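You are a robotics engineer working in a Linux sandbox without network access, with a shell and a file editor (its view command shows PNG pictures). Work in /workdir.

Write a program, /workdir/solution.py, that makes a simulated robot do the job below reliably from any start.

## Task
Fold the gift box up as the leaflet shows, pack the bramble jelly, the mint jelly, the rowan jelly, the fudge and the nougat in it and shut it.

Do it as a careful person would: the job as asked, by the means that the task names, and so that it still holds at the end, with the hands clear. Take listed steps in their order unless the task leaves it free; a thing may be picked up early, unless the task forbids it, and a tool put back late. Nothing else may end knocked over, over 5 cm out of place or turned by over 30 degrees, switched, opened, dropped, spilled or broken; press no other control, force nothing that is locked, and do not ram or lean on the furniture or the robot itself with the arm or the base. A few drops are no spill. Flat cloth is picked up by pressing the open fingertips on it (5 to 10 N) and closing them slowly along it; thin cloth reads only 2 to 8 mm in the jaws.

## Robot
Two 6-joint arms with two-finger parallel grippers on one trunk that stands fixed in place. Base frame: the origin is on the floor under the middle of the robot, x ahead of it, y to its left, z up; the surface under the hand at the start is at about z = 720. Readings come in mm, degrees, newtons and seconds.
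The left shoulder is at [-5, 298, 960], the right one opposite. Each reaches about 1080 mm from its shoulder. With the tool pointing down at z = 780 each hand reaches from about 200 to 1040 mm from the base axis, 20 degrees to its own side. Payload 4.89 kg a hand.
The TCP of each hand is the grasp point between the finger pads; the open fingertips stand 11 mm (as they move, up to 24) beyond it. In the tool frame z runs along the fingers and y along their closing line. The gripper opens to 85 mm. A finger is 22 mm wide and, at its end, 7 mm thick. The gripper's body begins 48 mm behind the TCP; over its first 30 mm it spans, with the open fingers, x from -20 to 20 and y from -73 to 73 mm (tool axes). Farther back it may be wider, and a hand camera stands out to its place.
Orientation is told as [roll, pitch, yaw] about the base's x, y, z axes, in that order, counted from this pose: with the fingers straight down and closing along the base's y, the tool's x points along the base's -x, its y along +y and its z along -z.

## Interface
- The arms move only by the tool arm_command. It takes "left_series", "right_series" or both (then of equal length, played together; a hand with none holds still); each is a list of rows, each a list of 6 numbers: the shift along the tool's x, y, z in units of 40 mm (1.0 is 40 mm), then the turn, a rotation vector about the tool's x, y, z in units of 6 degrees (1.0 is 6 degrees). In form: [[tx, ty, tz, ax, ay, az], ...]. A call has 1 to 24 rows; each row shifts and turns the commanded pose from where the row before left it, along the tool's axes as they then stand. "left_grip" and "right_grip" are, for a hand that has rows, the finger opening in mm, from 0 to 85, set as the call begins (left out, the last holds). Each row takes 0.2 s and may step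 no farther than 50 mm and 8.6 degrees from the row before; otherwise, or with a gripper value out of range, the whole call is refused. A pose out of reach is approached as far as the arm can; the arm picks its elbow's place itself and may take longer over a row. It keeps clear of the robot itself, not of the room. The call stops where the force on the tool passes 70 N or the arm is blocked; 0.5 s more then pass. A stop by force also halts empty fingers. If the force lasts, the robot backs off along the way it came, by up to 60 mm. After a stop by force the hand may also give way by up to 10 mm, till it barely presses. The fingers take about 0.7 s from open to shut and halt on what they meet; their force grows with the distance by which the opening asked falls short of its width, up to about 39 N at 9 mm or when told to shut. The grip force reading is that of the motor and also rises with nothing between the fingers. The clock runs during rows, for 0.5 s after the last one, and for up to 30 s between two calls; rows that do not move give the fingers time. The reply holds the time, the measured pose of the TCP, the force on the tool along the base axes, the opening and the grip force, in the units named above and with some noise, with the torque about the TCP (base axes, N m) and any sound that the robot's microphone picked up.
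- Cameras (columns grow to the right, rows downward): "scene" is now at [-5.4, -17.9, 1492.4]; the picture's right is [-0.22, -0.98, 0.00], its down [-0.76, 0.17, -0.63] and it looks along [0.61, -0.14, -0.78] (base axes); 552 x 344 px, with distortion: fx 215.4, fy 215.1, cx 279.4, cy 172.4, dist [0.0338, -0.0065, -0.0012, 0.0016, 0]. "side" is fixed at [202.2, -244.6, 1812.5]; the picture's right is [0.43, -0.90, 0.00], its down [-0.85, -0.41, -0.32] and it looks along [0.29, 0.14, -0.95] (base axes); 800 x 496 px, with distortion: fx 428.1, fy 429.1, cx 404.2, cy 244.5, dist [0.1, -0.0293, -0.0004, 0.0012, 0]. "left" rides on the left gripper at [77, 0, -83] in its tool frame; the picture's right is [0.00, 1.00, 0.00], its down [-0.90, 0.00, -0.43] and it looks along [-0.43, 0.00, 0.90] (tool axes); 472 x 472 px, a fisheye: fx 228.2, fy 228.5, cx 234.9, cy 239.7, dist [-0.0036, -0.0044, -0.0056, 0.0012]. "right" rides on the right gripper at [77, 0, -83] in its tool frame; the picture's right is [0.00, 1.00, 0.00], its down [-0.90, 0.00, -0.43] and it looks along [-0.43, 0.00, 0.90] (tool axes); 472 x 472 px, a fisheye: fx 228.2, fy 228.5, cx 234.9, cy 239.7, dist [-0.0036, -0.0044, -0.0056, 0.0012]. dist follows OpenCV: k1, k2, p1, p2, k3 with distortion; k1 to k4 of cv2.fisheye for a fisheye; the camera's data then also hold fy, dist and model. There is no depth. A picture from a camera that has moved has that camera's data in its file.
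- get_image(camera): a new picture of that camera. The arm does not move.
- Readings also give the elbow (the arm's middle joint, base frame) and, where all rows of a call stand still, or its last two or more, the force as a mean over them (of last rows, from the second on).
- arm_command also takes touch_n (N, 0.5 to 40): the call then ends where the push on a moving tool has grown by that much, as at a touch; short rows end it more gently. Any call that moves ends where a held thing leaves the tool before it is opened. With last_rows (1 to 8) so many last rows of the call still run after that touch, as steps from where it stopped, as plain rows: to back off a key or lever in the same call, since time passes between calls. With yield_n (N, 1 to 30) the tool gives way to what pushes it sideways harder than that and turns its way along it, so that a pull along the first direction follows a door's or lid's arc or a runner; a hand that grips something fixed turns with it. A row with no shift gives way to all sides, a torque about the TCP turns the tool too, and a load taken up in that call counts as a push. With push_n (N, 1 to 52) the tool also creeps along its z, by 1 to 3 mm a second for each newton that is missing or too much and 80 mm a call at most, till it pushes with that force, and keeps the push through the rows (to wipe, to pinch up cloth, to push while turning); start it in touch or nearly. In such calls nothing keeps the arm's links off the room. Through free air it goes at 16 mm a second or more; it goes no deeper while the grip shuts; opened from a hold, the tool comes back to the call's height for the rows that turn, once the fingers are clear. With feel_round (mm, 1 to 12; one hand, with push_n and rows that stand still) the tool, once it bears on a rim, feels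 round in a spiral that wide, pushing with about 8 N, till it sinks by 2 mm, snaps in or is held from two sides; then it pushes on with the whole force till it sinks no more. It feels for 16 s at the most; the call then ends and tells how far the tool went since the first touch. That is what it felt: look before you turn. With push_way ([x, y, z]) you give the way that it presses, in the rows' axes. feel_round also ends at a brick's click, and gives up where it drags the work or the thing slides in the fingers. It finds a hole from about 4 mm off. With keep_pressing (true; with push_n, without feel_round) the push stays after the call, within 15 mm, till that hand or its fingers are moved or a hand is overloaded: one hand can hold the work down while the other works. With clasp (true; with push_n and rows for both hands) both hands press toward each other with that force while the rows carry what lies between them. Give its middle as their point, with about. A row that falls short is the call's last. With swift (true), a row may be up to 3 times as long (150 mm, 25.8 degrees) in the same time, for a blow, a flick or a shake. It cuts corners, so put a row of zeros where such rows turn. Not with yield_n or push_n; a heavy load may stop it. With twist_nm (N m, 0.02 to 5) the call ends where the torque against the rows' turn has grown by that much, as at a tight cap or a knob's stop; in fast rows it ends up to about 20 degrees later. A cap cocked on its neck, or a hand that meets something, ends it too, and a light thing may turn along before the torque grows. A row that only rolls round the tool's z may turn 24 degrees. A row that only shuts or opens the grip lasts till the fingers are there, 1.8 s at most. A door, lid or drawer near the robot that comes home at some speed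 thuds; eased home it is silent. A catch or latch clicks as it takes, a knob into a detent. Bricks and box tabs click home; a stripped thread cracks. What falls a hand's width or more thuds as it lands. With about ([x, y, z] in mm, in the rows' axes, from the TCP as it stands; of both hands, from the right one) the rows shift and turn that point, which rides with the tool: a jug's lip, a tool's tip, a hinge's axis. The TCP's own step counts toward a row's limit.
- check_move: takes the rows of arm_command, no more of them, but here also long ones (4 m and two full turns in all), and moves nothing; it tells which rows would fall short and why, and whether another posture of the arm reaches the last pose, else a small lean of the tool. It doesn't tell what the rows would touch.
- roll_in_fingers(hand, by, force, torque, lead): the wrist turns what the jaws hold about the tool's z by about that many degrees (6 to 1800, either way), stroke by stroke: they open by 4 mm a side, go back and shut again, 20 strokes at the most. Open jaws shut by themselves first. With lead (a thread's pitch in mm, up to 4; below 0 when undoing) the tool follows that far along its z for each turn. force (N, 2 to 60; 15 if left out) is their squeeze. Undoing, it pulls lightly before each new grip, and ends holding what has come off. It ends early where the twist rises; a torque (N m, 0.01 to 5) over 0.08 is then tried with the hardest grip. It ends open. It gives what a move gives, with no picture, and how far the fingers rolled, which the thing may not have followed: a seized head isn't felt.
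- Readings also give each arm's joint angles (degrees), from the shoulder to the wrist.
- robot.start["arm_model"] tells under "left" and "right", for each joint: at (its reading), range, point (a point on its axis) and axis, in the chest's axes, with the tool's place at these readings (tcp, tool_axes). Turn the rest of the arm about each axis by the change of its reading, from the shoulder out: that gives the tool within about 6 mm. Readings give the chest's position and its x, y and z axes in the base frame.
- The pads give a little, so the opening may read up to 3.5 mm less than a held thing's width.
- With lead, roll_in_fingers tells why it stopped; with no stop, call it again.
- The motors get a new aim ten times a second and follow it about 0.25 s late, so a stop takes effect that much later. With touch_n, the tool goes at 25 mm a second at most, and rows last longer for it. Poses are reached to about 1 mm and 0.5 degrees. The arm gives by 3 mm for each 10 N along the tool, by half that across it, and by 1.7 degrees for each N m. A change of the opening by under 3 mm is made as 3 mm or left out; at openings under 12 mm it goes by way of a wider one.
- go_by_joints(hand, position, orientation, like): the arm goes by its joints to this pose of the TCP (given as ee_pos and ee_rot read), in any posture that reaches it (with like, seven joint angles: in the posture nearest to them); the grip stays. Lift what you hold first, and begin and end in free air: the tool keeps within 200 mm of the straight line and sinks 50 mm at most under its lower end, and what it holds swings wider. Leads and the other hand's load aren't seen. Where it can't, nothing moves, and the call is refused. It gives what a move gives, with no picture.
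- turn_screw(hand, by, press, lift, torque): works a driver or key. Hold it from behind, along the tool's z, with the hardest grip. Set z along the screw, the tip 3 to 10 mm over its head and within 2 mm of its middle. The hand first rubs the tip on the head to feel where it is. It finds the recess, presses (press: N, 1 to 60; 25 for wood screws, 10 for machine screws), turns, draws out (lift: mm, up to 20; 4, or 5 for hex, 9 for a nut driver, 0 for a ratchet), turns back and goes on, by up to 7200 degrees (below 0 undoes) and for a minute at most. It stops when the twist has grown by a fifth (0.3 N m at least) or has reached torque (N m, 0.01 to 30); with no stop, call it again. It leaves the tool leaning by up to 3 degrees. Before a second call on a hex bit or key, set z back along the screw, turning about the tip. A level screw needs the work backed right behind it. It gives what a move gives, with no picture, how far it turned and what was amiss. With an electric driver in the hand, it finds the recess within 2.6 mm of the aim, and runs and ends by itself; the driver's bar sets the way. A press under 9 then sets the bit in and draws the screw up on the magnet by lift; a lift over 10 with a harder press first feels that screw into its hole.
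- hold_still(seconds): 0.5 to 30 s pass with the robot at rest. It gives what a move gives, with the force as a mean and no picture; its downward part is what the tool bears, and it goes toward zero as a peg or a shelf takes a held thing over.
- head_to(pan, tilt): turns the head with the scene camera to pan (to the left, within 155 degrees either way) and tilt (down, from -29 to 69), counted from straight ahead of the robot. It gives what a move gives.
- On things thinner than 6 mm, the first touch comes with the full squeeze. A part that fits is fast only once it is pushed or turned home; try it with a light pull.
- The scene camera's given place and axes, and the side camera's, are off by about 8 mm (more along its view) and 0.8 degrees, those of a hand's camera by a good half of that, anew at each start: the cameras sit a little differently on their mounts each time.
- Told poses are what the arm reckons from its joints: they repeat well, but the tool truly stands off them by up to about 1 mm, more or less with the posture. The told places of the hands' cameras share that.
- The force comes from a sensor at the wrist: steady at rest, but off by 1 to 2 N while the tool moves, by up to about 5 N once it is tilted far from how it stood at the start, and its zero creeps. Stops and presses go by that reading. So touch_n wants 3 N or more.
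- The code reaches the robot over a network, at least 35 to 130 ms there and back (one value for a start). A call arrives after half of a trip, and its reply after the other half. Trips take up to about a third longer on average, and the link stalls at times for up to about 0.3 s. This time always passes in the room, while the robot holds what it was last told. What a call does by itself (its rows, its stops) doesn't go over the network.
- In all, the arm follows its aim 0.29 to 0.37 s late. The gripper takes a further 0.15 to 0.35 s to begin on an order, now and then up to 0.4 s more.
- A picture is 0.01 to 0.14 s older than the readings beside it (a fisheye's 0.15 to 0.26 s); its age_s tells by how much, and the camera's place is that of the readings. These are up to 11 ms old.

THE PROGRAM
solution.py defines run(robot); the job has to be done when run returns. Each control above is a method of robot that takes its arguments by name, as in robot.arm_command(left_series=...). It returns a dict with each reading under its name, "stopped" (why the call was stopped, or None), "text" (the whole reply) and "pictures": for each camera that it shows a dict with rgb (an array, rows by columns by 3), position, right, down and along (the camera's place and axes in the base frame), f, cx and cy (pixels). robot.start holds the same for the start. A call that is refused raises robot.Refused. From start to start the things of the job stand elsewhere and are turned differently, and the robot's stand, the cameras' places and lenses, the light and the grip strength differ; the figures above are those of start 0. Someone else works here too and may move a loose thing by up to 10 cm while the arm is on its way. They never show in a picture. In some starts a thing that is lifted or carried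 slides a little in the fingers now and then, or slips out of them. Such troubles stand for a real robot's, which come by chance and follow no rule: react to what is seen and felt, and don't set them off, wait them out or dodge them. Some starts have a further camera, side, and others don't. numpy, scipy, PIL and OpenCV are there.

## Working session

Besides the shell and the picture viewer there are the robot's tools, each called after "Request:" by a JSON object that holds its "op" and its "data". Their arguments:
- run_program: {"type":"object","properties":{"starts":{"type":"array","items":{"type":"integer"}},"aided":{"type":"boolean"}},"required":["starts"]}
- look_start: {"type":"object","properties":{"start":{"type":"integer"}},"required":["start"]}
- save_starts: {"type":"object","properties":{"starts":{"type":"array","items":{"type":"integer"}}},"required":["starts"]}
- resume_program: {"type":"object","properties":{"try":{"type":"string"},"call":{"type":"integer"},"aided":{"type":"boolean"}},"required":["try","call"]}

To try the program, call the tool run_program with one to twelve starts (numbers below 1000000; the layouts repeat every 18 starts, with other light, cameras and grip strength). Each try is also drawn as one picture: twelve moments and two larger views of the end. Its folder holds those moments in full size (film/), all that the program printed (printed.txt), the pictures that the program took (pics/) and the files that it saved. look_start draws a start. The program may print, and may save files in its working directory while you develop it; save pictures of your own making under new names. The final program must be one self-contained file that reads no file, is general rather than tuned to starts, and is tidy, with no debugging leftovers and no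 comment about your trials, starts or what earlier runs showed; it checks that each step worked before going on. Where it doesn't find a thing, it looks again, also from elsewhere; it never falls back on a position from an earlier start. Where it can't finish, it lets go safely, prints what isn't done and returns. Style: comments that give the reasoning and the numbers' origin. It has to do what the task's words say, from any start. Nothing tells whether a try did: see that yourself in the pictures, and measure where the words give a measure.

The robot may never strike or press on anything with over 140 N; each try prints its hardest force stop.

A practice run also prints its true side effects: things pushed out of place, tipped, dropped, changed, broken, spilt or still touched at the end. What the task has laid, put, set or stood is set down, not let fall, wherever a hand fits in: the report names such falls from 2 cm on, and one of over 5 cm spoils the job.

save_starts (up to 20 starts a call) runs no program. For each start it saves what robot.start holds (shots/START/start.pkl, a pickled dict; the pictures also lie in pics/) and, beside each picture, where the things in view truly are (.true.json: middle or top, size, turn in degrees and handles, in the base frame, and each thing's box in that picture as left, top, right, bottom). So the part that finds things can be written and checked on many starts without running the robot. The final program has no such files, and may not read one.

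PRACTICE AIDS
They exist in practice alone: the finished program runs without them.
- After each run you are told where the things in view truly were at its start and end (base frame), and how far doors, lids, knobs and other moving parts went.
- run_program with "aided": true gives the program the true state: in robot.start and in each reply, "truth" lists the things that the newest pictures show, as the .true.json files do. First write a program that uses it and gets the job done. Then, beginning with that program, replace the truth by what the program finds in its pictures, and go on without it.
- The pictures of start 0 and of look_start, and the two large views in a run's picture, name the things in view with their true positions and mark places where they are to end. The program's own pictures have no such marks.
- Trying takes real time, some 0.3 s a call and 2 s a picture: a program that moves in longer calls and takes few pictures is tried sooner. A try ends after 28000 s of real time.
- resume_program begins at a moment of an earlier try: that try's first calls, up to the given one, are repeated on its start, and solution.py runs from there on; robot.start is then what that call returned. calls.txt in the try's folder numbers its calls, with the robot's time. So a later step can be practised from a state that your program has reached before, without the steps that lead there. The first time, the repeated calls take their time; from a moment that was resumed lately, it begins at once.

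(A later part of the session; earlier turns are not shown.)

```bash
cd /workdir && cat src/c_vision.py src/d_find.py
```

```text
# ---------------------------------------------------------------- pictures

WOOD = np.float32([198, 146, 88])   # the table's usual colour; scaling it to this undoes light and colour cast


class View:
    """A hand camera's picture. The mount error (shift in mm, turn in degrees) is shared by all its views."""

    def __init__(self, hand, picture, mounts):
        self.hand, self.mounts, self.lens = hand, mounts, picture
        self.told = pose(picture['position'], Rotation.from_matrix(
            np.column_stack([picture[key] for key in ('right', 'down', 'along')])).as_matrix())
        rgb = picture['rgb'].astype(np.float32)
        hue, strength, value = np.moveaxis(cv2.cvtColor(rgb / 255, cv2.COLOR_RGB2HSV), -1, 0)
        wood = (hue > 23) & (hue < 45) & (strength > 0.4) & (value > 0.3)
        self.balanced = rgb * (WOOD / np.median(rgb[wood], axis=0)) if wood.sum() > 1000 else rgb
        # Green minus red is high on the card's faces and negative on wood, floor and cut edges.
        self.green = cv2.GaussianBlur(self.balanced[..., 1] - self.balanced[..., 0], (0, 0), 0.6)
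        self.light = self.balanced[..., :2].mean(axis=2)

    def frame(self):
        error = self.mounts[self.hand]
        return self.told @ pose(error[:3], cv2.Rodrigues(np.radians(error[3:]))[0])

    def eye(self):
        return self.frame()[:3, 3]

    def pixels(self, points):
        frame, lens = self.frame(), self.lens
        local = (points - frame[:3, 3]) @ frame[:3, :3]
        radius = np.maximum(np.hypot(local[..., 0], local[..., 1]), 1e-9)
        angle = np.arctan2(radius, local[..., 2])
        scale = angle * np.polyval([*lens['dist'][::-1], 1], np.minimum(angle, 1.5) ** 2) / radius
        return np.stack([lens['cx'] + lens['f'] * scale * local[..., 0],
                         lens['cy'] + lens['fy'] * scale * local[..., 1]], axis=-1)

    def shows(self, pixels):
        """Inside the picture and inside the lens's circle, which ends 1.08 rad off the axis."""
        off = np.hypot(pixels[..., 0] - self.lens['cx'], pixels[..., 1] - self.lens['cy'])
        size = np.array(self.green.shape[::-1])
        return (off < 1.05 * self.lens['f']) & np.all((pixels > 3) & (pixels < size - 4), axis=-1)

    @staticmethod
    def read(image, pixels):
        pixels = pixels.astype(np.float32)
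        return cv2.remap(image, pixels[..., 0], pixels[..., 1], cv2.INTER_LINEAR)


def on_panels(frames, panels, points):
    return np.einsum('nij,nj->ni', frames[panels, :3, :3], points) + frames[panels, :3, 3]


def visible_edges(view, box):
    """The model's edge points that should show as a step from green to not green in this view."""
    frames, eye = box.frames(), view.eye()
    local_eye = np.einsum('pji,pj->pi', frames[:, :3, :3], eye - frames[:, :3, 3])[EDGE_PANEL]
    points = np.column_stack([EDGE_POINT, np.where(local_eye[:, 2] > CARD / 2, CARD, 0)])
    normals = np.column_stack([EDGE_NORMAL, np.zeros(len(points))])
    tangents = np.column_stack([-EDGE_NORMAL[:, 1], EDGE_NORMAL[:, 0], np.zeros(len(points))])
    world = on_panels(frames, EDGE_PANEL, points)
    pixels = view.pixels(world)
    along = view.pixels(on_panels(frames, EDGE_PANEL, points + tangents)) - pixels
    out = view.pixels(on_panels(frames, EDGE_PANEL, points + normals)) - pixels
    across = along[:, ::-1] * (1, -1) / (np.linalg.norm(along, axis=1, keepdims=True) + 1e-9)
    across *= np.sign(np.sum(across * out, axis=1, keepdims=True))
    sight = local_eye - points
    distance = np.linalg.norm(sight, axis=1)
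    facing = np.sum(sight * normals, axis=1) / distance
    # A brown cut face shows against the green if it is a pixel wide; other edges need the table behind them.
    cut_shows = EDGE_CUT & (facing * CARD * view.lens['f'] / distance > 1) & (np.abs(sight[:, 2]) > 0.1 * distance)
    beside = on_panels(frames, EDGE_PANEL, points + 5 * normals)
    outline = np.isinf(box.first_hit(eye, beside, EDGE_PANEL)) & (np.abs(sight[:, 2]) > 0.25 * distance)
    unhidden = (1 - box.first_hit(eye, world, EDGE_PANEL)) * distance < 2
    keep = (cut_shows | outline) & unhidden & view.shows(pixels)
    return np.flatnonzero(keep), points[keep], pixels[keep], across[keep]


def match_edges(view, box, reach):
    """For each visible edge point, the step in the picture within reach pixels of it."""
    index, points, pixels, across = visible_edges(view, box)
    if not len(index):
        return index, points, pixels, across, np.zeros(0, bool), np.zeros(0, bool)
    offsets = np.arange(-reach - 3, reach + 3.1, 0.5)
    lines = pixels[:, None] + across[:, None] * offsets[:, None]
    green, light = view.read(view.green, lines), view.read(view.light, lines)
    fall = green[:, 4:-8] - green[:, 8:-4]
    # The black fingers also end the green; they stay dark beyond the step.
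    real = (green[:, 2:-10] > 0.12 * light[:, 2:-10]) & (light[:, 12:] > 0.62 * light[:, :-12])
    nearness = 1 - 0.3 * (offsets[6:-6] / reach) ** 2
    best = np.clip(np.argmax(fall * real * nearness, axis=1), 1, fall.shape[1] - 2)
    rows = np.arange(len(index))
    before, peak, after = (fall[rows, best + k] for k in (-1, 0, 1))
    found = real[rows, best] & (peak > 0.1 * light[rows, best]) & (peak >= before) & (peak >= after)
    offset = offsets[6 + best] + 0.25 * (after - before) / np.maximum(2 * peak - before - after, 1e-6)
    black = (light < 70) & (green < 0.25 * light)   # the wood's light is 172; shaded card is dark but stays green
    covered = black[:, len(offsets) // 2 - 5] | black[:, len(offsets) // 2 + 5]
    return index, points, pixels + across * offset[:, None], across, found, covered & ~found


def match_silhouette(views, box, choices):
    """The box with that one of the changes whose panels cover the most green and the least else."""
    votes = [np.where(view.green > 0.12 * view.light, 1, -1 * (view.light > 70)) for view in views]
    rims = np.insert(EDGE_POINT, 2, CARD / 2, axis=1)

    def score(change):
        points, total = on_panels(box.but(change).frames(), EDGE_PANEL, rims), 0
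        for view, vote in zip(views, votes):
            pixels, inside = view.pixels(points).round().astype(np.int32), np.zeros(vote.shape, np.uint8)
            for index in range(len(PANELS)):
                cv2.fillPoly(inside, [pixels[EDGE_PANEL == index]], 1)
            total += vote[inside > 0].sum()
        return total

    return box.but(max(choices, key=score))


def fit_box(views, box, spreads, reaches=(10, 5, 3, 2), mount_spread=None):
    """Move the model onto the pictures' edges by robust Gauss-Newton steps.

    spreads names the values to fit and how far each may be off. With mount_spread the cameras'
    mounts are fitted as well. Returns the box, and for each panel the number of its edge points
    that lie on a step in the pictures and the number that should.
    """
    prior, box, mounts = box, Box(box), views[0].mounts
    unknowns = [(box, key, prior[key], spread) for key, spread in spreads.items()]
    if mount_spread is not None:
        unknowns += [(mounts[hand], i, 0, mount_spread[i]) for hand in mounts for i in range(6)]
    stiffness = np.array([1 / spread for *_, spread in unknowns])
    for reach in reaches:
        matches = [match_edges(view, box, reach) for view in views]

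        def misses():
            frames = box.frames()
            return np.concatenate([
                np.sum((view.pixels(on_panels(frames, EDGE_PANEL[index], points)) - seen) * across, axis=1)
                for view, (index, points, seen, across, _, _) in zip(views, matches)])

        index, found, covered = (np.concatenate([match[k] for match in matches]) for k in (0, 4, 5))
        # Creases are rounded, so they tell less than cuts; neighbouring points share their errors.
        trust = found * np.where(EDGE_CUT[index], 0.7, 0.3)
        for _ in range(3):
            miss, slopes = misses(), []
            for store, key, _, _ in unknowns:
                store[key] += 0.05
                slopes.append((misses() - miss) / 0.05)
                store[key] -= 0.05
            weight = trust / np.sqrt(1 + (miss / (0.25 * reach)) ** 2)
            drift = np.array([store[key] - centre for store, key, centre, _ in unknowns])
            change = np.linalg.lstsq(np.vstack([np.array(slopes).T * weight[:, None], np.diag(stiffness)]),
                                     -np.concatenate([miss * weight, drift * stiffness]), rcond=None)[0]
            for (store, key, _, _), amount in zip(unknowns, change):
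                store[key] += amount
    good = found & (np.abs(misses()) < 1.5)
    return box, {name: (int(np.sum(good[EDGE_PANEL[index] == i])), int(np.sum(~covered[EDGE_PANEL[index] == i])))
                 for i, name in enumerate(PANELS)}


# ---------------------------------------------------------------- finding things

class Item:
    """A thing to pack: a jar (white disc in a coloured lid) or a carton (coloured band, cream ends)."""

    def __init__(self, name, colour, is_jar, slot):
        self.name, self.colour, self.is_jar, self.slot = name, colour, is_jar, slot
        self.length, self.width, self.height = (43, 43, 42) if is_jar else (70, 42, 24)
        self.radius = 21.5 if is_jar else 41
        self.place, self.yaw = None, 0.

    def outline(self):
        rim = np.array([heading(angle) for angle in range(0, 360, 15)])
        if not self.is_jar:
            rim /= np.abs(rim).max(axis=1, keepdims=True)
        return self.place + rim * (self.length / 2, self.width / 2) @ turn(Z, self.yaw)[:2, :2].T


def things_to_pack():
    """In the order asked. The slots, in the box's frame, leave room for fingers, wings and flap."""
    return [Item('bramble jelly', 'purple', True, (-57, 37)), Item('mint jelly', 'lime', True, (0, 37)),
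            Item('rowan jelly', 'red', True, (57, 37)), Item('fudge', 'red', False, (-33, -29)),
            Item('nougat', 'blue', False, (33, -29))]


def colour_masks(rgb):
    """Colour classes, by hue, saturation and value as measured once the wood is balanced to WOOD."""
    hue, strength, value = np.moveaxis(cv2.cvtColor(rgb / np.float32(255), cv2.COLOR_RGB2HSV), -1, 0)

    def band(low, high, least):
        return ((hue - low) % 360 < (high - low) % 360) & (strength > least) & (value > 0.22)

    return {'wood': band(25, 40, 0.42), 'card': band(116, 165, 0.22), 'pale': (strength < 0.3) & (value > 0.62),
            'red': band(345, 21, 0.38), 'purple': band(260, 345, 0.2), 'lime': band(62, 114, 0.25),
            'blue': band(200, 245, 0.2), 'seen': (value > 0.3) & ((strength > 0.25) | (value > 0.62))}


class Grid:
    """A map of a level plane; rows run along the base's x, columns along its y."""

    def __init__(self, low, high, cell):
        self.low, self.cell = np.array(low, float), cell
        self.points = np.stack(np.meshgrid(*(np.arange(a, b + 0.1, cell) for a, b in zip(low, high)),
                                           indexing='ij'), axis=-1).astype(float)

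    def masks(self, view, height):
        pixels = view.pixels(np.dstack([self.points, np.full(self.points.shape[:2], height)]))
        return colour_masks(view.read(view.balanced, pixels) * view.shows(pixels)[..., None])

    def read(self, image, points):
        cells = np.moveaxis((np.asarray(points, float)[..., :2] - self.low) / self.cell, -1, 0)
        return ndimage.map_coordinates(image, cells.reshape(2, -1), order=1, mode='nearest').reshape(cells.shape[1:])


def table_grid(cell):
    """All that the arms can reach in front of the robot, with a border."""
    return Grid((300, -800), (1250, 800), cell)


def stencil(size, cell, yaw):
    """Coordinates of a square of cells in a frame that is turned by yaw about its middle."""
    grid = Grid((-size, -size), (size, size), cell)
    return grid.points @ turn(Z, yaw)[:2, :2]


def mean_under(mask, shape):
    return cv2.filter2D(mask.astype(np.float32), -1, shape.astype(np.float32) / shape.sum(),
                        borderType=cv2.BORDER_CONSTANT)


def search_box(views, box, yaws):
    """The box's place to about 6 mm: its outline, as each camera would see it, slid over the card's colour."""
    grid, half = table_grid(6), 80
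    votes = [2. * masks['card'] - masks['seen'] for masks in (grid.masks(view, box['z']) for view in views)]
    best = 0, None
    for yaw in yaws:
        turned = box.but({'yaw': float(yaw)})
        outlines = [carry(frame, np.insert(panel.outline, 2, 0, axis=1))
                    for frame, panel in zip(turned.frames(), PANELS.values())]
        score = 0
        for view, vote in zip(views, votes):
            eye, inside = view.eye(), np.zeros((2 * half + 1,) * 2, np.uint8)
            for points in outlines:
                cast = eye + (points - eye) * ((eye[2] - box['z']) / np.maximum(eye[2] - points[:, 2:], 30))
                cells = (cast[:, :2] - (box['x'], box['y'])) / grid.cell + half
                cv2.fillPoly(inside, [cells[:, ::-1].round().astype(np.int32)], 1)
            border = cv2.dilate(inside, np.ones((7, 7), np.uint8)) - inside
            score = score + (mean_under(vote, inside) - mean_under(vote, border)) / len(views)
        if score.max() > best[0]:
            x, y = grid.points.reshape(-1, 2)[score.argmax()]
            best = score.max(), turned.but({'x': x, 'y': y})
    return best[1] if best[0] > 0.7 else None   # a perfect match that all views show scores 2


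def scan_crease(views, box, name, angles):
    """The box with that crease at the angle where its panels' edges find the most steps in the pictures."""
    def carried(panel):
        return panel == name or panel is not None and carried(PANELS[panel].parent)

    moving = np.array([carried(panel) for panel in PANELS])

    def score(angle):
        total = 0
        for view in views:
            index, _, _, _, found, covered = match_edges(view, box.but({name: angle}), 2.5)
            total += np.sum(np.where(found, 1, np.where(covered, 0, -0.5))[moving[EDGE_PANEL[index]]])
        return total

    return box.but({name: float(max(angles, key=score))})


def match_item(item, view, grid, floor_z, yaws):
    """The best match of the item's top: score from 0 to 1, place and yaw."""
    masks, best = grid.masks(view, floor_z + item.height), (0, None, 0)
    if masks[item.colour].sum() * grid.cell ** 2 < 150:
        return best
    for yaw in [0] if item.is_jar else yaws:
        u, v = np.abs(np.moveaxis(stencil(48, grid.cell, yaw), -1, 0))
        if item.is_jar:
            reach = np.hypot(u, v)
            pale, coloured, around = reach < 16, (reach > 17) & (reach < 21.5), (reach > 17) & (reach < 27)
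        else:
            pale, coloured = (u > 21) & (u < 35) & (v < 21), (u < 20) & (v < 21)
            around = (u < 41) & (v < 27) & ((u > 36) | (v > 22))
        score = mean_under(masks[item.colour], coloured) * mean_under(masks['pale'], pale) * (
            1 - mean_under(masks['pale'], around))
        if score.max() > best[0]:
            best = float(score.max()), grid.points.reshape(-1, 2)[score.argmax()], float(yaw)
    return best


def find_item(item, views, floor_z):
    """Score, place and yaw of the item from the view that shows it best, or None."""
    found = []
    for view in views:
        score, place, yaw = match_item(item, view, table_grid(3), floor_z, range(0, 180, 15))
        if score > 0.1:
            score, place, yaw = match_item(item, view, Grid(place - 60, place + 60, 1), floor_z,
                                           np.arange(yaw - 12, yaw + 13, 2))
            found.append((score, place, yaw))
    best = max(found, key=lambda match: match[0], default=None)
    return best if best and best[0] > 0.3 else None


class Table:
    """The table's near edge, and how far each spot lies from the things that stand on it for good."""

    def __init__(self, views, box, items):
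        self.grid = grid = table_grid(4)
        free = np.zeros(grid.points.shape[:2], bool)
        for view in views:
            free |= ndimage.binary_opening(grid.masks(view, box['z'])['wood'], iterations=2)
        columns = free[:, free.sum(axis=0) * grid.cell > 200]
        if not columns.size:
            raise Trouble('the table is not in sight')
        depth = ndimage.uniform_filter1d(columns.astype(float), 9, axis=0)
        self.edge = grid.low[0] + grid.cell * np.median(np.argmax(depth > 0.5, axis=0))
        free |= BLANK.distance(box, grid.points) < 12
        for item in items:
            # What an item hides from the cameras is table too.
            free |= np.linalg.norm(grid.points - item.place, axis=-1) < item.radius + 12
        free |= grid.points[..., 0] < self.edge + 12
        taken = ndimage.binary_opening(~free, iterations=6)
        self.room = ndimage.distance_transform_edt(~taken) * grid.cell

    def clearance(self, points):
        return self.grid.read(self.room, points)


class Ground:
    """An area in the box's frame, made of polygons."""

    def __init__(self, polygons):
        self.grid = grid = Grid((-300, -350), (300, 500), 2)
        inside = np.any([in_polygon(grid.points.reshape(-1, 2), np.array(polygon)) for polygon in polygons], axis=0)
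        self.distances = ndimage.distance_transform_edt(~inside.reshape(grid.points.shape[:2])) * grid.cell

    def distance(self, box, points):
        """How far points lie outside it, up to 100 or so."""
        return self.grid.read(self.distances, (points[..., :2] - (box['x'], box['y'])) @ turn(Z, box['yaw'])[:2, :2])


BLANK = Ground([panel.outline for panel in PANELS.values()])
# Where the fingers come down beside the sides, the wings, and the blank's two ends.
FINGER_ROOM = Ground([[(-x, y0), (x, y0), (x, y1), (-x, y1)]
                      for x, y0, y1 in ((185, -75, 45), (172, 180, 300), (60, -232, 385))])
```

```bash
cd /workdir && cat src/e_arms.py src/f_look.py
```

```text
# ---------------------------------------------------------------- the arms

FINGER = 11        # half the width of a finger
GIVE = np.array([0.33, 0.33, 0.45])   # mm that a pressing arm yields per newton, along the base's axes
SIGN = {'left': 1, 'right': -1}
REACH = 895        # see stretch; the arm's model gives 927 when straight


def stretch(hand, points):
    """How far a wrist above these points is from the arm's first axis."""
    return np.linalg.norm(np.asarray(points)[..., :2] - (60, 420 * SIGN[hand]), axis=-1)


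def tip_length(opening):
    """How far the fingertips stand beyond the TCP: they swing on 57 mm links, 24.3 mm out when shut."""
    return math.sqrt(57.15 ** 2 - (opening / 2 - 6.5) ** 2) - 32.5


def tool_axes(pointing, closing):
    z = unit(pointing)
    y = unit(closing - z * np.dot(closing, z))
    return np.column_stack([np.cross(y, z), y, z])


def tool_at(frame, point, axes, part=(0, 0, tip_length(0))):
    """The TCP's pose that puts a part of the tool on a point, both point and axes given in a frame."""
    result = frame @ pose(np.asarray(point, float) - axes @ part, axes)
    # In a mirrored frame the same gripper results with its two fingers swapped.
    result[:3, 1] *= np.sign(np.linalg.det(frame))
    return result


class Arms:
    """Moves along absolute poses. The robot takes only relative rows, so its commanded pose is tracked here."""

    def __init__(self, robot):
        self.robot, self.reply = robot, robot.start
        self.aim = {hand: self.pose(hand) for hand in HANDS}
        self.holding = set()   # hands that press on the work and must go on doing so after a stop
        self.clicks = 0

    def pose(self, hand):
        axes = Rotation.from_euler('xyz', self.reply[f'{hand}_ee_rot'], degrees=True).as_matrix() @ DOWN
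        return pose(self.reply[f'{hand}_ee_pos'], axes)

    def force(self, hand):
        return np.array(self.reply[f'{hand}_ft_force'])

    def opening(self, hand):
        return self.reply[f'{hand}_grip_width']

    def note(self, reply):
        self.reply = reply
        self.clicks += sum(line.count('click') for line in reply['text'].split('\n') if line.startswith('heard'))

    def wait(self, seconds):
        self.note(self.robot.hold_still(seconds=seconds))

    def rows(self, hand, poses):
        steps = [step_between(a, b) for a, b in zip([self.aim[hand]] + poses, poses)]
        return [[*map(float, shift / 40), *map(float, spin / 6)] for shift, spin in steps]

    def move(self, paths, grips=None, step=40, spin=8, loaded=False, **options):
        """Take hands through lists of poses together. False if a touch, or the loss of a load, ended it."""
        count = max(map(len, paths.values()))
        corners = {hand: [self.aim[hand], *path] + [path[-1]] * (count - len(path)) for hand, path in paths.items()}
        dense = {hand: [] for hand in paths}
        for i in range(count):
            sizes = [np.linalg.norm(step_between(*path[i:i + 2]), axis=1) / (step, spin) for path in corners.values()]
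            parts = max(1, math.ceil(np.max(sizes)))
            for hand, path in corners.items():
                dense[hand] += [blend(path[i], path[i + 1], (j + 1) / parts) for j in range(parts)]
        options.update({f'{hand}_grip': round(float(width), 1) for hand, width in (grips or {}).items()})
        done, total = 0, len(dense[hand])
        while done < total:
            chunk = {hand: path[done:done + 24] for hand, path in dense.items()}
            series = {f'{hand}_series': self.rows(hand, path) for hand, path in chunk.items()}
            self.note(self.robot.arm_command(**series, **options))
            self.aim.update({hand: path[-1] for hand, path in chunk.items()})
            stop = self.reply['stopped']
            if 'out of reach' in self.reply['text']:
                self.aim.update({hand: self.pose(hand) for hand in (HANDS if stop else paths)})
                raise Trouble('a pose was out of reach')
            if not stop:
                done += 24
                continue
            # A stop sets both commanded poses to the measured ones, which takes a holding hand's push away.
            pushes = {hand: [self.aim[hand]] for hand in self.holding - set(paths)}
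            self.aim = {hand: self.pose(hand) for hand in HANDS}
            if 'passed its limit' in stop or 'blocked' in stop:
                raise Trouble(stop)
            if pushes:
                self.move(pushes, step=5)
            if loaded or 'left the tool' not in stop:
                return False
            # A panel that springs off a finger counts as a lost load; go on from the nearest row ahead.
            row = int(re.search(r'row (\d+)', stop).group(1))
            done += max(row - 2, 0)
        return True

    def go(self, hand, *poses, grip=None, **options):
        return self.move({hand: poses}, None if grip is None else {hand: grip}, **options)

    def grip(self, hand, opening):
        """The fingers start up to 0.75 s late and take 0.7 s; three still rows and the call's end cover most."""
        self.go(hand, *[self.aim[hand]] * 3, grip=opening)
        self.wait(0.5)

    def rise(self, hand, height, **options):
        self.holding.discard(hand)
        here = self.pose(hand)
        self.go(hand, shifted(here, 3 * Z), shifted(here, height * Z), **options)

    def lift_both(self, level):
        """Both hands stop pressing and go straight up to that height, if they are below it."""
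        self.holding.clear()
        self.move({hand: [shifted(self.pose(hand), max(level - self.pose(hand)[2, 3], 0) * Z)] for hand in HANDS})

    def settle(self):
        """At rest in free air the measured poses are the commanded ones, which undoes any drift."""
        self.aim = {hand: self.pose(hand) for hand in HANDS}

    def lower(self, hand, goal, **options):
        """Go down through what should be free air."""
        if not self.go(hand, goal, step=10, touch_n=7, **options):
            raise Trouble('a hand met something on its way down')

    def press(self, hand, touching, force):
        """Press with shut fingers, which first meet the work at that pose, and keep pressing."""
        self.go(hand, shifted(touching, 70 * Z), grip=0)
        self.lower(hand, shifted(touching, 7 * Z))
        rest = self.force(hand)
        self.go(hand, shifted(touching, -GIVE * force * Z), step=3)
        for _ in range(4):
            # Sideways forces are evened out too, so that all of the friction is left for holding.
            missing = force * Z - (self.force(hand) - rest)
            if np.abs(missing).max() < 2.5:
                break
            self.go(hand, shifted(self.aim[hand], -0.9 * GIVE * missing), step=3)
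        if (self.force(hand) - rest)[2] < force / 2:
            raise Trouble('the holding hand found nothing to press on')
        self.holding.add(hand)



# ---------------------------------------------------------------- keeping track of the scene

PLACE_SPREAD = {'x': 15, 'y': 15, 'yaw': 4}
MOUNT_SPREAD = (5, 5, 5, 0.6, 0.6, 0.6)   # the stated error of a hand camera's mount


class Scene:
    """What the hand cameras have shown: the box, the items and the table."""

    def __init__(self, arms):
        self.arms = arms
        self.mounts = {hand: np.zeros(6) for hand in HANDS}
        self.items = things_to_pack()
        self.box = self.table = self.calibration = None

    def level(self):
        """The table's height: as stated at first, then by sight, then by touch."""
        return self.box['z'] if self.box else 720

    def look(self, *hands):
        self.arms.wait(0.5)   # pictures are up to 0.26 s old, and the arm lags by 0.37 s
        return [View(hand, self.arms.robot.get_image(camera=hand)['pictures'][hand], self.mounts)
                for hand in hands or HANDS]

    def look_from(self, x, y, apart, height, yaw=0, tilt=0):
        """Both hands look from mirrored poses to either side of (x, y)."""
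        self.arms.move({hand: [pose((x, y + sign * apart, self.level() + height),
                                    turn(Y, tilt) @ turn(Z, sign * yaw) @ DOWN)]
                        for hand, sign in SIGN.items()}, dict.fromkeys(HANDS, 85))
        return self.look()

    def look_around(self):
        """Pairs of views from high over the table; the first two pairs together show all of it."""
        self.arms.lift_both(self.level() + 150)
        for where in ((620, 0, 420, 300, 0, -20), (640, 0, 150, 300, 0, -15), (740, 0, 380, 330), (560, 0, 250, 330)):
            yield self.look_from(*where)

    def survey(self):
        """Find the blank, the items and the table, and calibrate both cameras on the blank's outline."""
        views = []
        for pair in self.look_around():
            views += pair
            if len(views) >= 4:
                self.box = search_box(views[-4:], Box(x=700, y=0, z=self.level(), yaw=0), range(-180, 180, 3))
                if len(self.spot(views, self.items)) == len(self.items) and self.box:
                    break
        if not self.box:
            raise Trouble('the blank is not in sight')
        # Turning and tilting the hands tells a shifted camera from a shifted blank.
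        x, y = np.clip(carry(self.box.frame(), (0, 75, 0))[:2], (550, -60), (720, 60))
        near = []
        for dx, *where in ((-90, 150, 180, 0, -25), (0, 130, 160, -85, 0), (40, 130, 140, 0, 15),
                           (-20, 170, 160, 75, 0), (-30, 170, 210, 0, 0)):
            near += self.look_from(x + dx, y, *where)
        self.box = self.calibrate(near, self.box, 5)
        self.spot(views + near[-2:], self.items)
        self.table = Table(views + near, self.box, self.found())

    def calibrate(self, views, box, z_spread):
        box, support = fit_box(views, box, {**PLACE_SPREAD, 'z': z_spread}, (12, 8, 4, 3, 2, 2), MOUNT_SPREAD)
        if share(support) < 0.5:
            raise Trouble('the blank does not keep to its outline')
        self.calibration = views, Box(box)
        return box

    def set_level(self, z):
        """A touch gives the table's height better than sight, and that improves the calibration."""
        views, box = self.calibration
        self.calibrate(views, box.but({'z': z}), 0.2)
        self.box['z'] = z

    def found(self):
        return [item for item in self.items if item.place is not None]

    def spot(self, views, items):
        """Bring the places of those items up to date that these views show, and return them."""
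        seen = []
        for item in items:
            match = find_item(item, views, self.level() + CARD / 2)
            if match:
                _, item.place, item.yaw = match
                seen.append(item)
        return seen

    def seek(self, item):
        if not any(self.spot(views, [item]) for views in self.look_around()):
            item.place = None
            raise Trouble(f'the {item.name} is not in sight')

    def follow(self, views, expected=None):
        """Bring the box up to date. Creases given an expected angle are searched for; the rest barely move."""
        expected = expected or {}
        start = self.box.but(expected)
        spreads = {**PLACE_SPREAD, **{name: 3 for name in CREASES if start[name] > 3}, **dict.fromkeys(expected, 6)}
        for lost in (False, True):
            box = lost and search_box(views, start, start['yaw'] + np.arange(-45, 46, 3)) or start
            box, _ = fit_box(views, box, PLACE_SPREAD, (10, 5))
            for name in expected:
                box = scan_crease(views, box, name, range(0, 125, 4))
            box, support = fit_box(views, box, spreads, (4, 3, 2))
            if share(support) > 0.4:
                self.box = box
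                return support
        raise Trouble('the box does not look as it should')

    def follow_lid(self, views):
        """The same, when the lid may stand at any angle. Returns its angle from flat; 180 is shut."""
        fits = []
        for wall in range(0, 91, 10):
            # The silhouette tells little more than the sum of the two angles; the edges then tell them apart.
            box = match_silhouette(views, self.box, [{'back wall': wall, 'lid': lid} for lid in range(0, 93, 3)])
            fits.append(fit_box(views, box, {**PLACE_SPREAD, 'back wall': 5, 'lid': 5}, (8, 4, 2)))
        self.box, _ = max(fits, key=lambda fit: sum(2 * seen - due for seen, due in fit[1].values()))
        self.follow(views)
        return self.box['back wall'] + self.box['lid']


def share(support):
    seen, due = np.sum(list(support.values()), axis=0)
    return seen / max(due, 30)
```

```bash
cd /workdir && cat src/g_move.py src/i_run.py
```

```text
# ---------------------------------------------------------------- moving things

class Grasp:
    """A way to hold an item: the tool's yaw, its lean away from the robot, and the span between the pads."""

    def __init__(self, item, yaw, lean, span):
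        self.item, self.yaw, self.lean, self.span = item, yaw, lean, span
        # Glass bears the full squeeze. A carton gets about 6 N, which is plenty for its weight.
        self.squeezed = span - (12 if item.is_jar else 3.5)

    def pose(self, place, floor_z, yaw=None):
        # With the tips this high over the item's foot, the fingers' knuckles stay above the walls.
        tips = 16 if self.item.is_jar else 5
        cos, sin = heading(self.lean)
        axes = turn(Z, self.yaw if yaw is None else yaw) @ turn(Y, -self.lean) @ DOWN
        return tool_at(np.eye(4), (*place, floor_z + tips + 12 * cos + FINGER * sin), axes,
                       (0, 0, tip_length(self.span) - 12))

    def fits_box(self):
        return self.lean == 0 and self.span == self.item.width


class Mover:
    """Carries the items, and slides the blank to where it can be folded."""

    CARRY = 80   # an item's foot is carried this high: well over the walls (54) and the jars (42)

    def __init__(self, arms, scene):
        self.arms, self.scene = arms, scene
        self.site = None
        self.loaded = None   # the hand that holds an item

    def in_way(self, site, points):
        """How far points lie outside the ground that the blank sweeps, and that the hands need round it."""
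        swept = [BLANK.distance(self.scene.box.toward(site, share), points) for share in np.linspace(0.15, 1, 6)]
        return np.min([FINGER_ROOM.distance(site, points), *swept], axis=0) - 16

    def blockers(self, site):
        return [item for item in self.scene.found() if self.in_way(site, item.outline()).min() < 0]

    def choose_site(self):
        """Square to the table's edge, clear of the furniture, and with every crease in reach."""
        box, table = self.scene.box, self.scene.table
        # The farthest places of the two wrists while they fold, in the working frame.
        wrists = ((169, -15, 0), (0, 110, 0)), ((156, 240, 0), (120, 110, 0))

        def cost(site):
            too_far = max(stretch(hand, carry(site.working_frame(), points)).max()
                          for hand, points in zip(site.hands(), wrists)) - REACH
            cramped = 70 - table.clearance(carry(site.frame(), np.insert(EDGE_POINT, 2, 0, axis=1))).min()
            overhang = 185 - (site['x'] - table.edge)   # a fingertip beside the blank reaches out to 180
            return (12 * max(too_far, 0) + 8 * max(cramped, 0) + 6 * max(overhang, 0)
                    + 70 * len(self.blockers(site)) + 0.3 * box.distance(site)[0])

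        return min((box.but({'x': table.edge + depth, 'y': along * box.mirror(), 'yaw': 90 - 90 * box.mirror()})
                    for depth in range(166, 290, 6) for along in range(-150, 11, 10)), key=cost)

    def make_room(self):
        """Get the blank to its site and the items out of its way. True if anything had to be moved."""
        first = self.site is None
        site = self.site or self.choose_site()
        blockers = self.blockers(site)
        for item in blockers:
            self.park(*self.pick(item), site)
        shift, spin = self.scene.box.distance(site)
        if first or shift > 25 or spin > 8:
            self.slide_blank(site, first)
            self.site = site
            return True
        return bool(blockers)

    def slide_blank(self, site, flat):
        """Drag the blank under two fingertips, which slip a little, so look again after each stretch."""
        arms, scene = self.arms, self.scene
        spots = dict(zip(site.hands(), ((-40, -30, CARD), (-40, 220, CARD))))
        for _ in range(2):
            tops = {hand: pose(carry(scene.box.working_frame(), spot) + 130 * Z, DOWN) for hand, spot in spots.items()}
            arms.lift_both(scene.level() + 120)
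            arms.move({hand: [top] for hand, top in tops.items()}, dict.fromkeys(HANDS, 85))
            scene.follow(scene.look())
        before = scene.box
        for hand, spot in spots.items():
            arms.press(hand, tool_at(np.eye(4), carry(before.working_frame(), spot), DOWN), 10)
        scene.follow(scene.look())
        if scene.box.distance(before)[0] > 25:
            raise Trouble('the blank has moved')
        if flat:
            scene.set_level(np.mean([arms.pose(hand)[2, 3] for hand in HANDS]) - tip_length(0) - CARD)
        for _ in range(12):
            shift, spin = scene.box.distance(site)
            if shift < 7 and spin < 2:
                return
            there = scene.box.toward(site, 1 / max(1, shift / 70, spin / 12))
            motion, paths = there.frame() @ np.linalg.inv(scene.box.frame()), {}
            for hand in HANDS:
                # Start from where the hand would only press down. It must bend by 2 mm before the blank follows.
                slack = shifted(arms.aim[hand], GIVE * (arms.force(hand) - 10 * Z))
                moved = motion @ slack
                paths[hand] = [shifted(moved, 2 * unit(moved[:3, 3] - slack[:3, 3]))]
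            arms.move(paths, step=8)
            scene.box = there
            scene.follow(scene.look())
        raise Trouble('the blank does not slide')

    def floor(self, place):
        box = self.scene.box
        inside = np.abs(carry(np.linalg.inv(box.frame()), (*place, 0))[:2]) < (SIDE_X, BACK_Y)
        return box['z'] + CARD * inside.all()

    def choose_grasp(self, hand, item):
        """Upright if the arm reaches that far, and with the fingers clear of walls and neighbours."""
        scene = self.scene
        card = on_panels(scene.box.frames(), EDGE_PANEL, np.insert(EDGE_POINT, 2, 0, axis=1))
        obstacles = np.concatenate([card[card[:, 2] > scene.level() + 15, :2], [(0, 0)],
                                    *[other.outline() for other in scene.found() if other is not item]])
        ways = ([(yaw, item.width) for yaw in range(-90, 91, 15)] if item.is_jar else
                [(wrap(item.yaw, 180), item.width), (wrap(item.yaw + 90, 180), item.length)])

        def cost(grasp):
            tool = grasp.pose(item.place, scene.level())
            too_far = stretch(hand, tool[:3, 3] - 245 * tool[:3, 2]) - REACH   # the wrist is 245 behind the TCP
            fingers = item.place + np.outer((-1, 1), tool[:2, 1]) * (grasp.span / 2 + 15)
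            cramped = 35 - np.linalg.norm(obstacles[:, None] - fingers, axis=-1).min()
            return (10 * max(too_far, 0) + 3 * max(cramped, 0) + grasp.lean + 0.05 * abs(grasp.yaw)
                    + 20 * (not grasp.fits_box()))

        return min((Grasp(item, yaw, lean, span) for yaw, span in ways for lean in (0, 10, 18, 26, 34)), key=cost)

    def travel(self, hand, goal, **options):
        """Go to a pose at carrying height, keeping away from the back of the table, where tall things stand."""
        here = self.arms.aim[hand]
        here = shifted(here, max(min(goal[2, 3], self.scene.level() + 120) - here[2, 3], 0) * Z)
        back = self.scene.table.edge + 280
        corners = [shifted(end, -max(end[0, 3] - back, 0) * X) for end in (here, goal)]
        return self.arms.go(hand, here, *(corners if abs(goal[1, 3] - here[1, 3]) > 110 else []), goal, **options)

    def pick(self, item):
        """Lift an item with the hand on its side. Returns the hand and the grasp."""
        arms, scene = self.arms, self.scene
        arms.lift_both(scene.level() + 105)
        if item.place is None:
            scene.seek(item)
        hand, idle = HANDS if item.place[1] > 0 else HANDS[::-1]
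        self.travel(idle, pose((scene.table.edge + 150, 400 * SIGN[idle], scene.level() + 280), DOWN), grip=85)
        for _ in range(4):
            before, grasp = item.place, self.choose_grasp(hand, item)
            self.travel(hand, grasp.pose(item.place, scene.level() + self.CARRY), grip=85)
            if not scene.spot(scene.look(hand), [item]):
                item.place = None
                raise Trouble(f'the {item.name} is no longer where it was')
            if np.linalg.norm(item.place - before) < 12:
                break
        grasp, floor = self.choose_grasp(hand, item), self.floor(item.place)
        arms.go(hand, grasp.pose(item.place, floor + item.height + 8), grip=min(grasp.span + 22, 85))
        arms.lower(hand, grasp.pose(item.place, floor))
        arms.grip(hand, grasp.squeezed)
        arms.wait(0.5)
        self.check_hold(hand, grasp, True)
        self.loaded = hand
        self.check_hold(hand, grasp, arms.go(hand, grasp.pose(item.place, floor + 10),
                                             grasp.pose(item.place, scene.level() + self.CARRY), step=15, loaded=True))
        return hand, grasp

    def check_hold(self, hand, grasp, unstopped):
        if not unstopped or not grasp.squeezed + 1.2 < self.arms.opening(hand) < grasp.span + 4:
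            self.loaded = None
            raise Trouble(f'the {grasp.item.name} is not in the fingers')

    def set_down(self, hand, grasp, place, yaw):
        """Lower the item by touch, since it may have slid down in the fingers, and let go of it."""
        arms, item, floor = self.arms, grasp.item, self.floor(place)
        if arms.go(hand, grasp.pose(place, floor + 14, yaw), step=5, touch_n=5, loaded=True):
            arms.go(hand, grasp.pose(place, floor - 3, yaw), step=2, touch_n=4, loaded=True)
        self.check_hold(hand, grasp, True)
        if arms.pose(hand)[2, 3] > grasp.pose(place, floor + 20, yaw)[2, 3]:
            raise Trouble(f'the {item.name} met something on its way down')
        arms.grip(hand, grasp.span + 9)
        self.loaded, item.place = None, place
        arms.go(hand, grasp.pose(place, floor + self.CARRY, yaw), step=15)
        arms.grip(hand, 85)
        if not self.scene.spot(self.scene.look(hand), [item]) or np.linalg.norm(item.place - place) > 12:
            raise Trouble(f'the {item.name} does not stand where it was put')

    def park(self, hand, grasp, site):
        """Stand the held item on the nearest free spot that an upright hand reaches."""
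        scene, item = self.scene, grasp.item
        spots = scene.table.grid.points[::2, ::2].reshape(-1, 2)
        lacks = [130 - scene.table.clearance(spots), scene.table.edge + 70 - spots[:, 0],
                 stretch(hand, spots) - (REACH - 30), 100 - SIGN[hand] * spots[:, 1],
                 item.radius + 25 - self.in_way(site, spots),
                 *[item.radius + other.radius + 50 - np.linalg.norm(spots - other.place, axis=1)
                   for other in scene.found() if other is not item]]
        spot = spots[np.argmin(20 * np.maximum(lacks, 0).sum(axis=0) + np.linalg.norm(spots - item.place, axis=1))]
        self.check_hold(hand, grasp, self.travel(hand, grasp.pose(spot, scene.level() + self.CARRY), loaded=True))
        self.set_down(hand, grasp, spot, grasp.yaw)

    def slot(self, item):
        return carry(self.scene.box.working_frame(), (*item.slot, 0))[:2]

    def pack(self, item):
        scene = self.scene
        hand, grasp = self.pick(item)
        if not grasp.fits_box():
            self.park(hand, grasp, scene.box)
            hand, grasp = self.pick(item)
        for _ in range(4):
            # The fingers stand where the row leaves room: before and behind a jar, beside a carton.
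            place = self.slot(item)
            yaw = wrap(scene.box['yaw'], 180) + (0 if item.is_jar else math.copysign(90, grasp.yaw))
            self.check_hold(hand, grasp, self.travel(hand, grasp.pose(place, scene.level() + self.CARRY, yaw),
                                                     loaded=True))
            scene.follow(scene.look())
            if np.linalg.norm(self.slot(item) - place) < 2.5:
                break
        self.set_down(hand, grasp, place, yaw)

    def let_go(self):
        """After a trouble: stand a held item on whatever is below it, free the fingers and draw back."""
        arms, level = self.arms, self.scene.level()
        arms.holding.clear()
        hand, self.loaded = self.loaded, None
        if hand:
            arms.go(hand, shifted(arms.aim[hand], (level + 24 - arms.aim[hand][2, 3]) * Z), step=3, touch_n=4,
                    loaded=True)
        arms.move({hand: [arms.aim[hand]] * 6 for hand in HANDS},
                  {hand: np.clip(arms.opening(hand) + 10, 30, 85) for hand in HANDS})
        arms.lift_both(level + 130)


# ---------------------------------------------------------------- the job

def steps(scene, mover, folder):
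    """The job in the leaflet's order, as (what, how). Each step first looks how far it has got."""
    return [('find the blank', scene.survey),
            ('lay the blank within reach', mover.make_room),
            ('fold up the sides', folder.sides),
            ('fold in the front ears', partial(folder.ears, -1)),
            ('fold in the back ears', partial(folder.ears, 1)),
            ('roll over the front wall', folder.front_wall),
            ('fold up the back wall', folder.back_wall),
            ("fold up the lid's wings and flap", folder.wings_and_flap),
            *[(f'pack the {item.name}', partial(mover.pack, item)) for item in scene.items],
            ('check the contents', folder.check_contents),
            ('shut the lid', folder.shut_lid)]


def run(robot):
    arms = Arms(robot)
    scene = Scene(arms)
    mover = Mover(arms, scene)
    job = steps(scene, mover, Folder(arms, scene, mover))
    for index, (what, how) in enumerate(job):
        for _ in range(4):
            try:
                how()
                break
            except (Trouble, robot.Refused) as trouble:
                print(f'Trying to {what}: {trouble}.')
                with suppress(Trouble, robot.Refused):
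                    mover.let_go()
        else:
            print('Not done: ' + '; '.join(what for what, _ in job[index:]) + '.')
            return
    print('The box is folded, packed and shut.')
```

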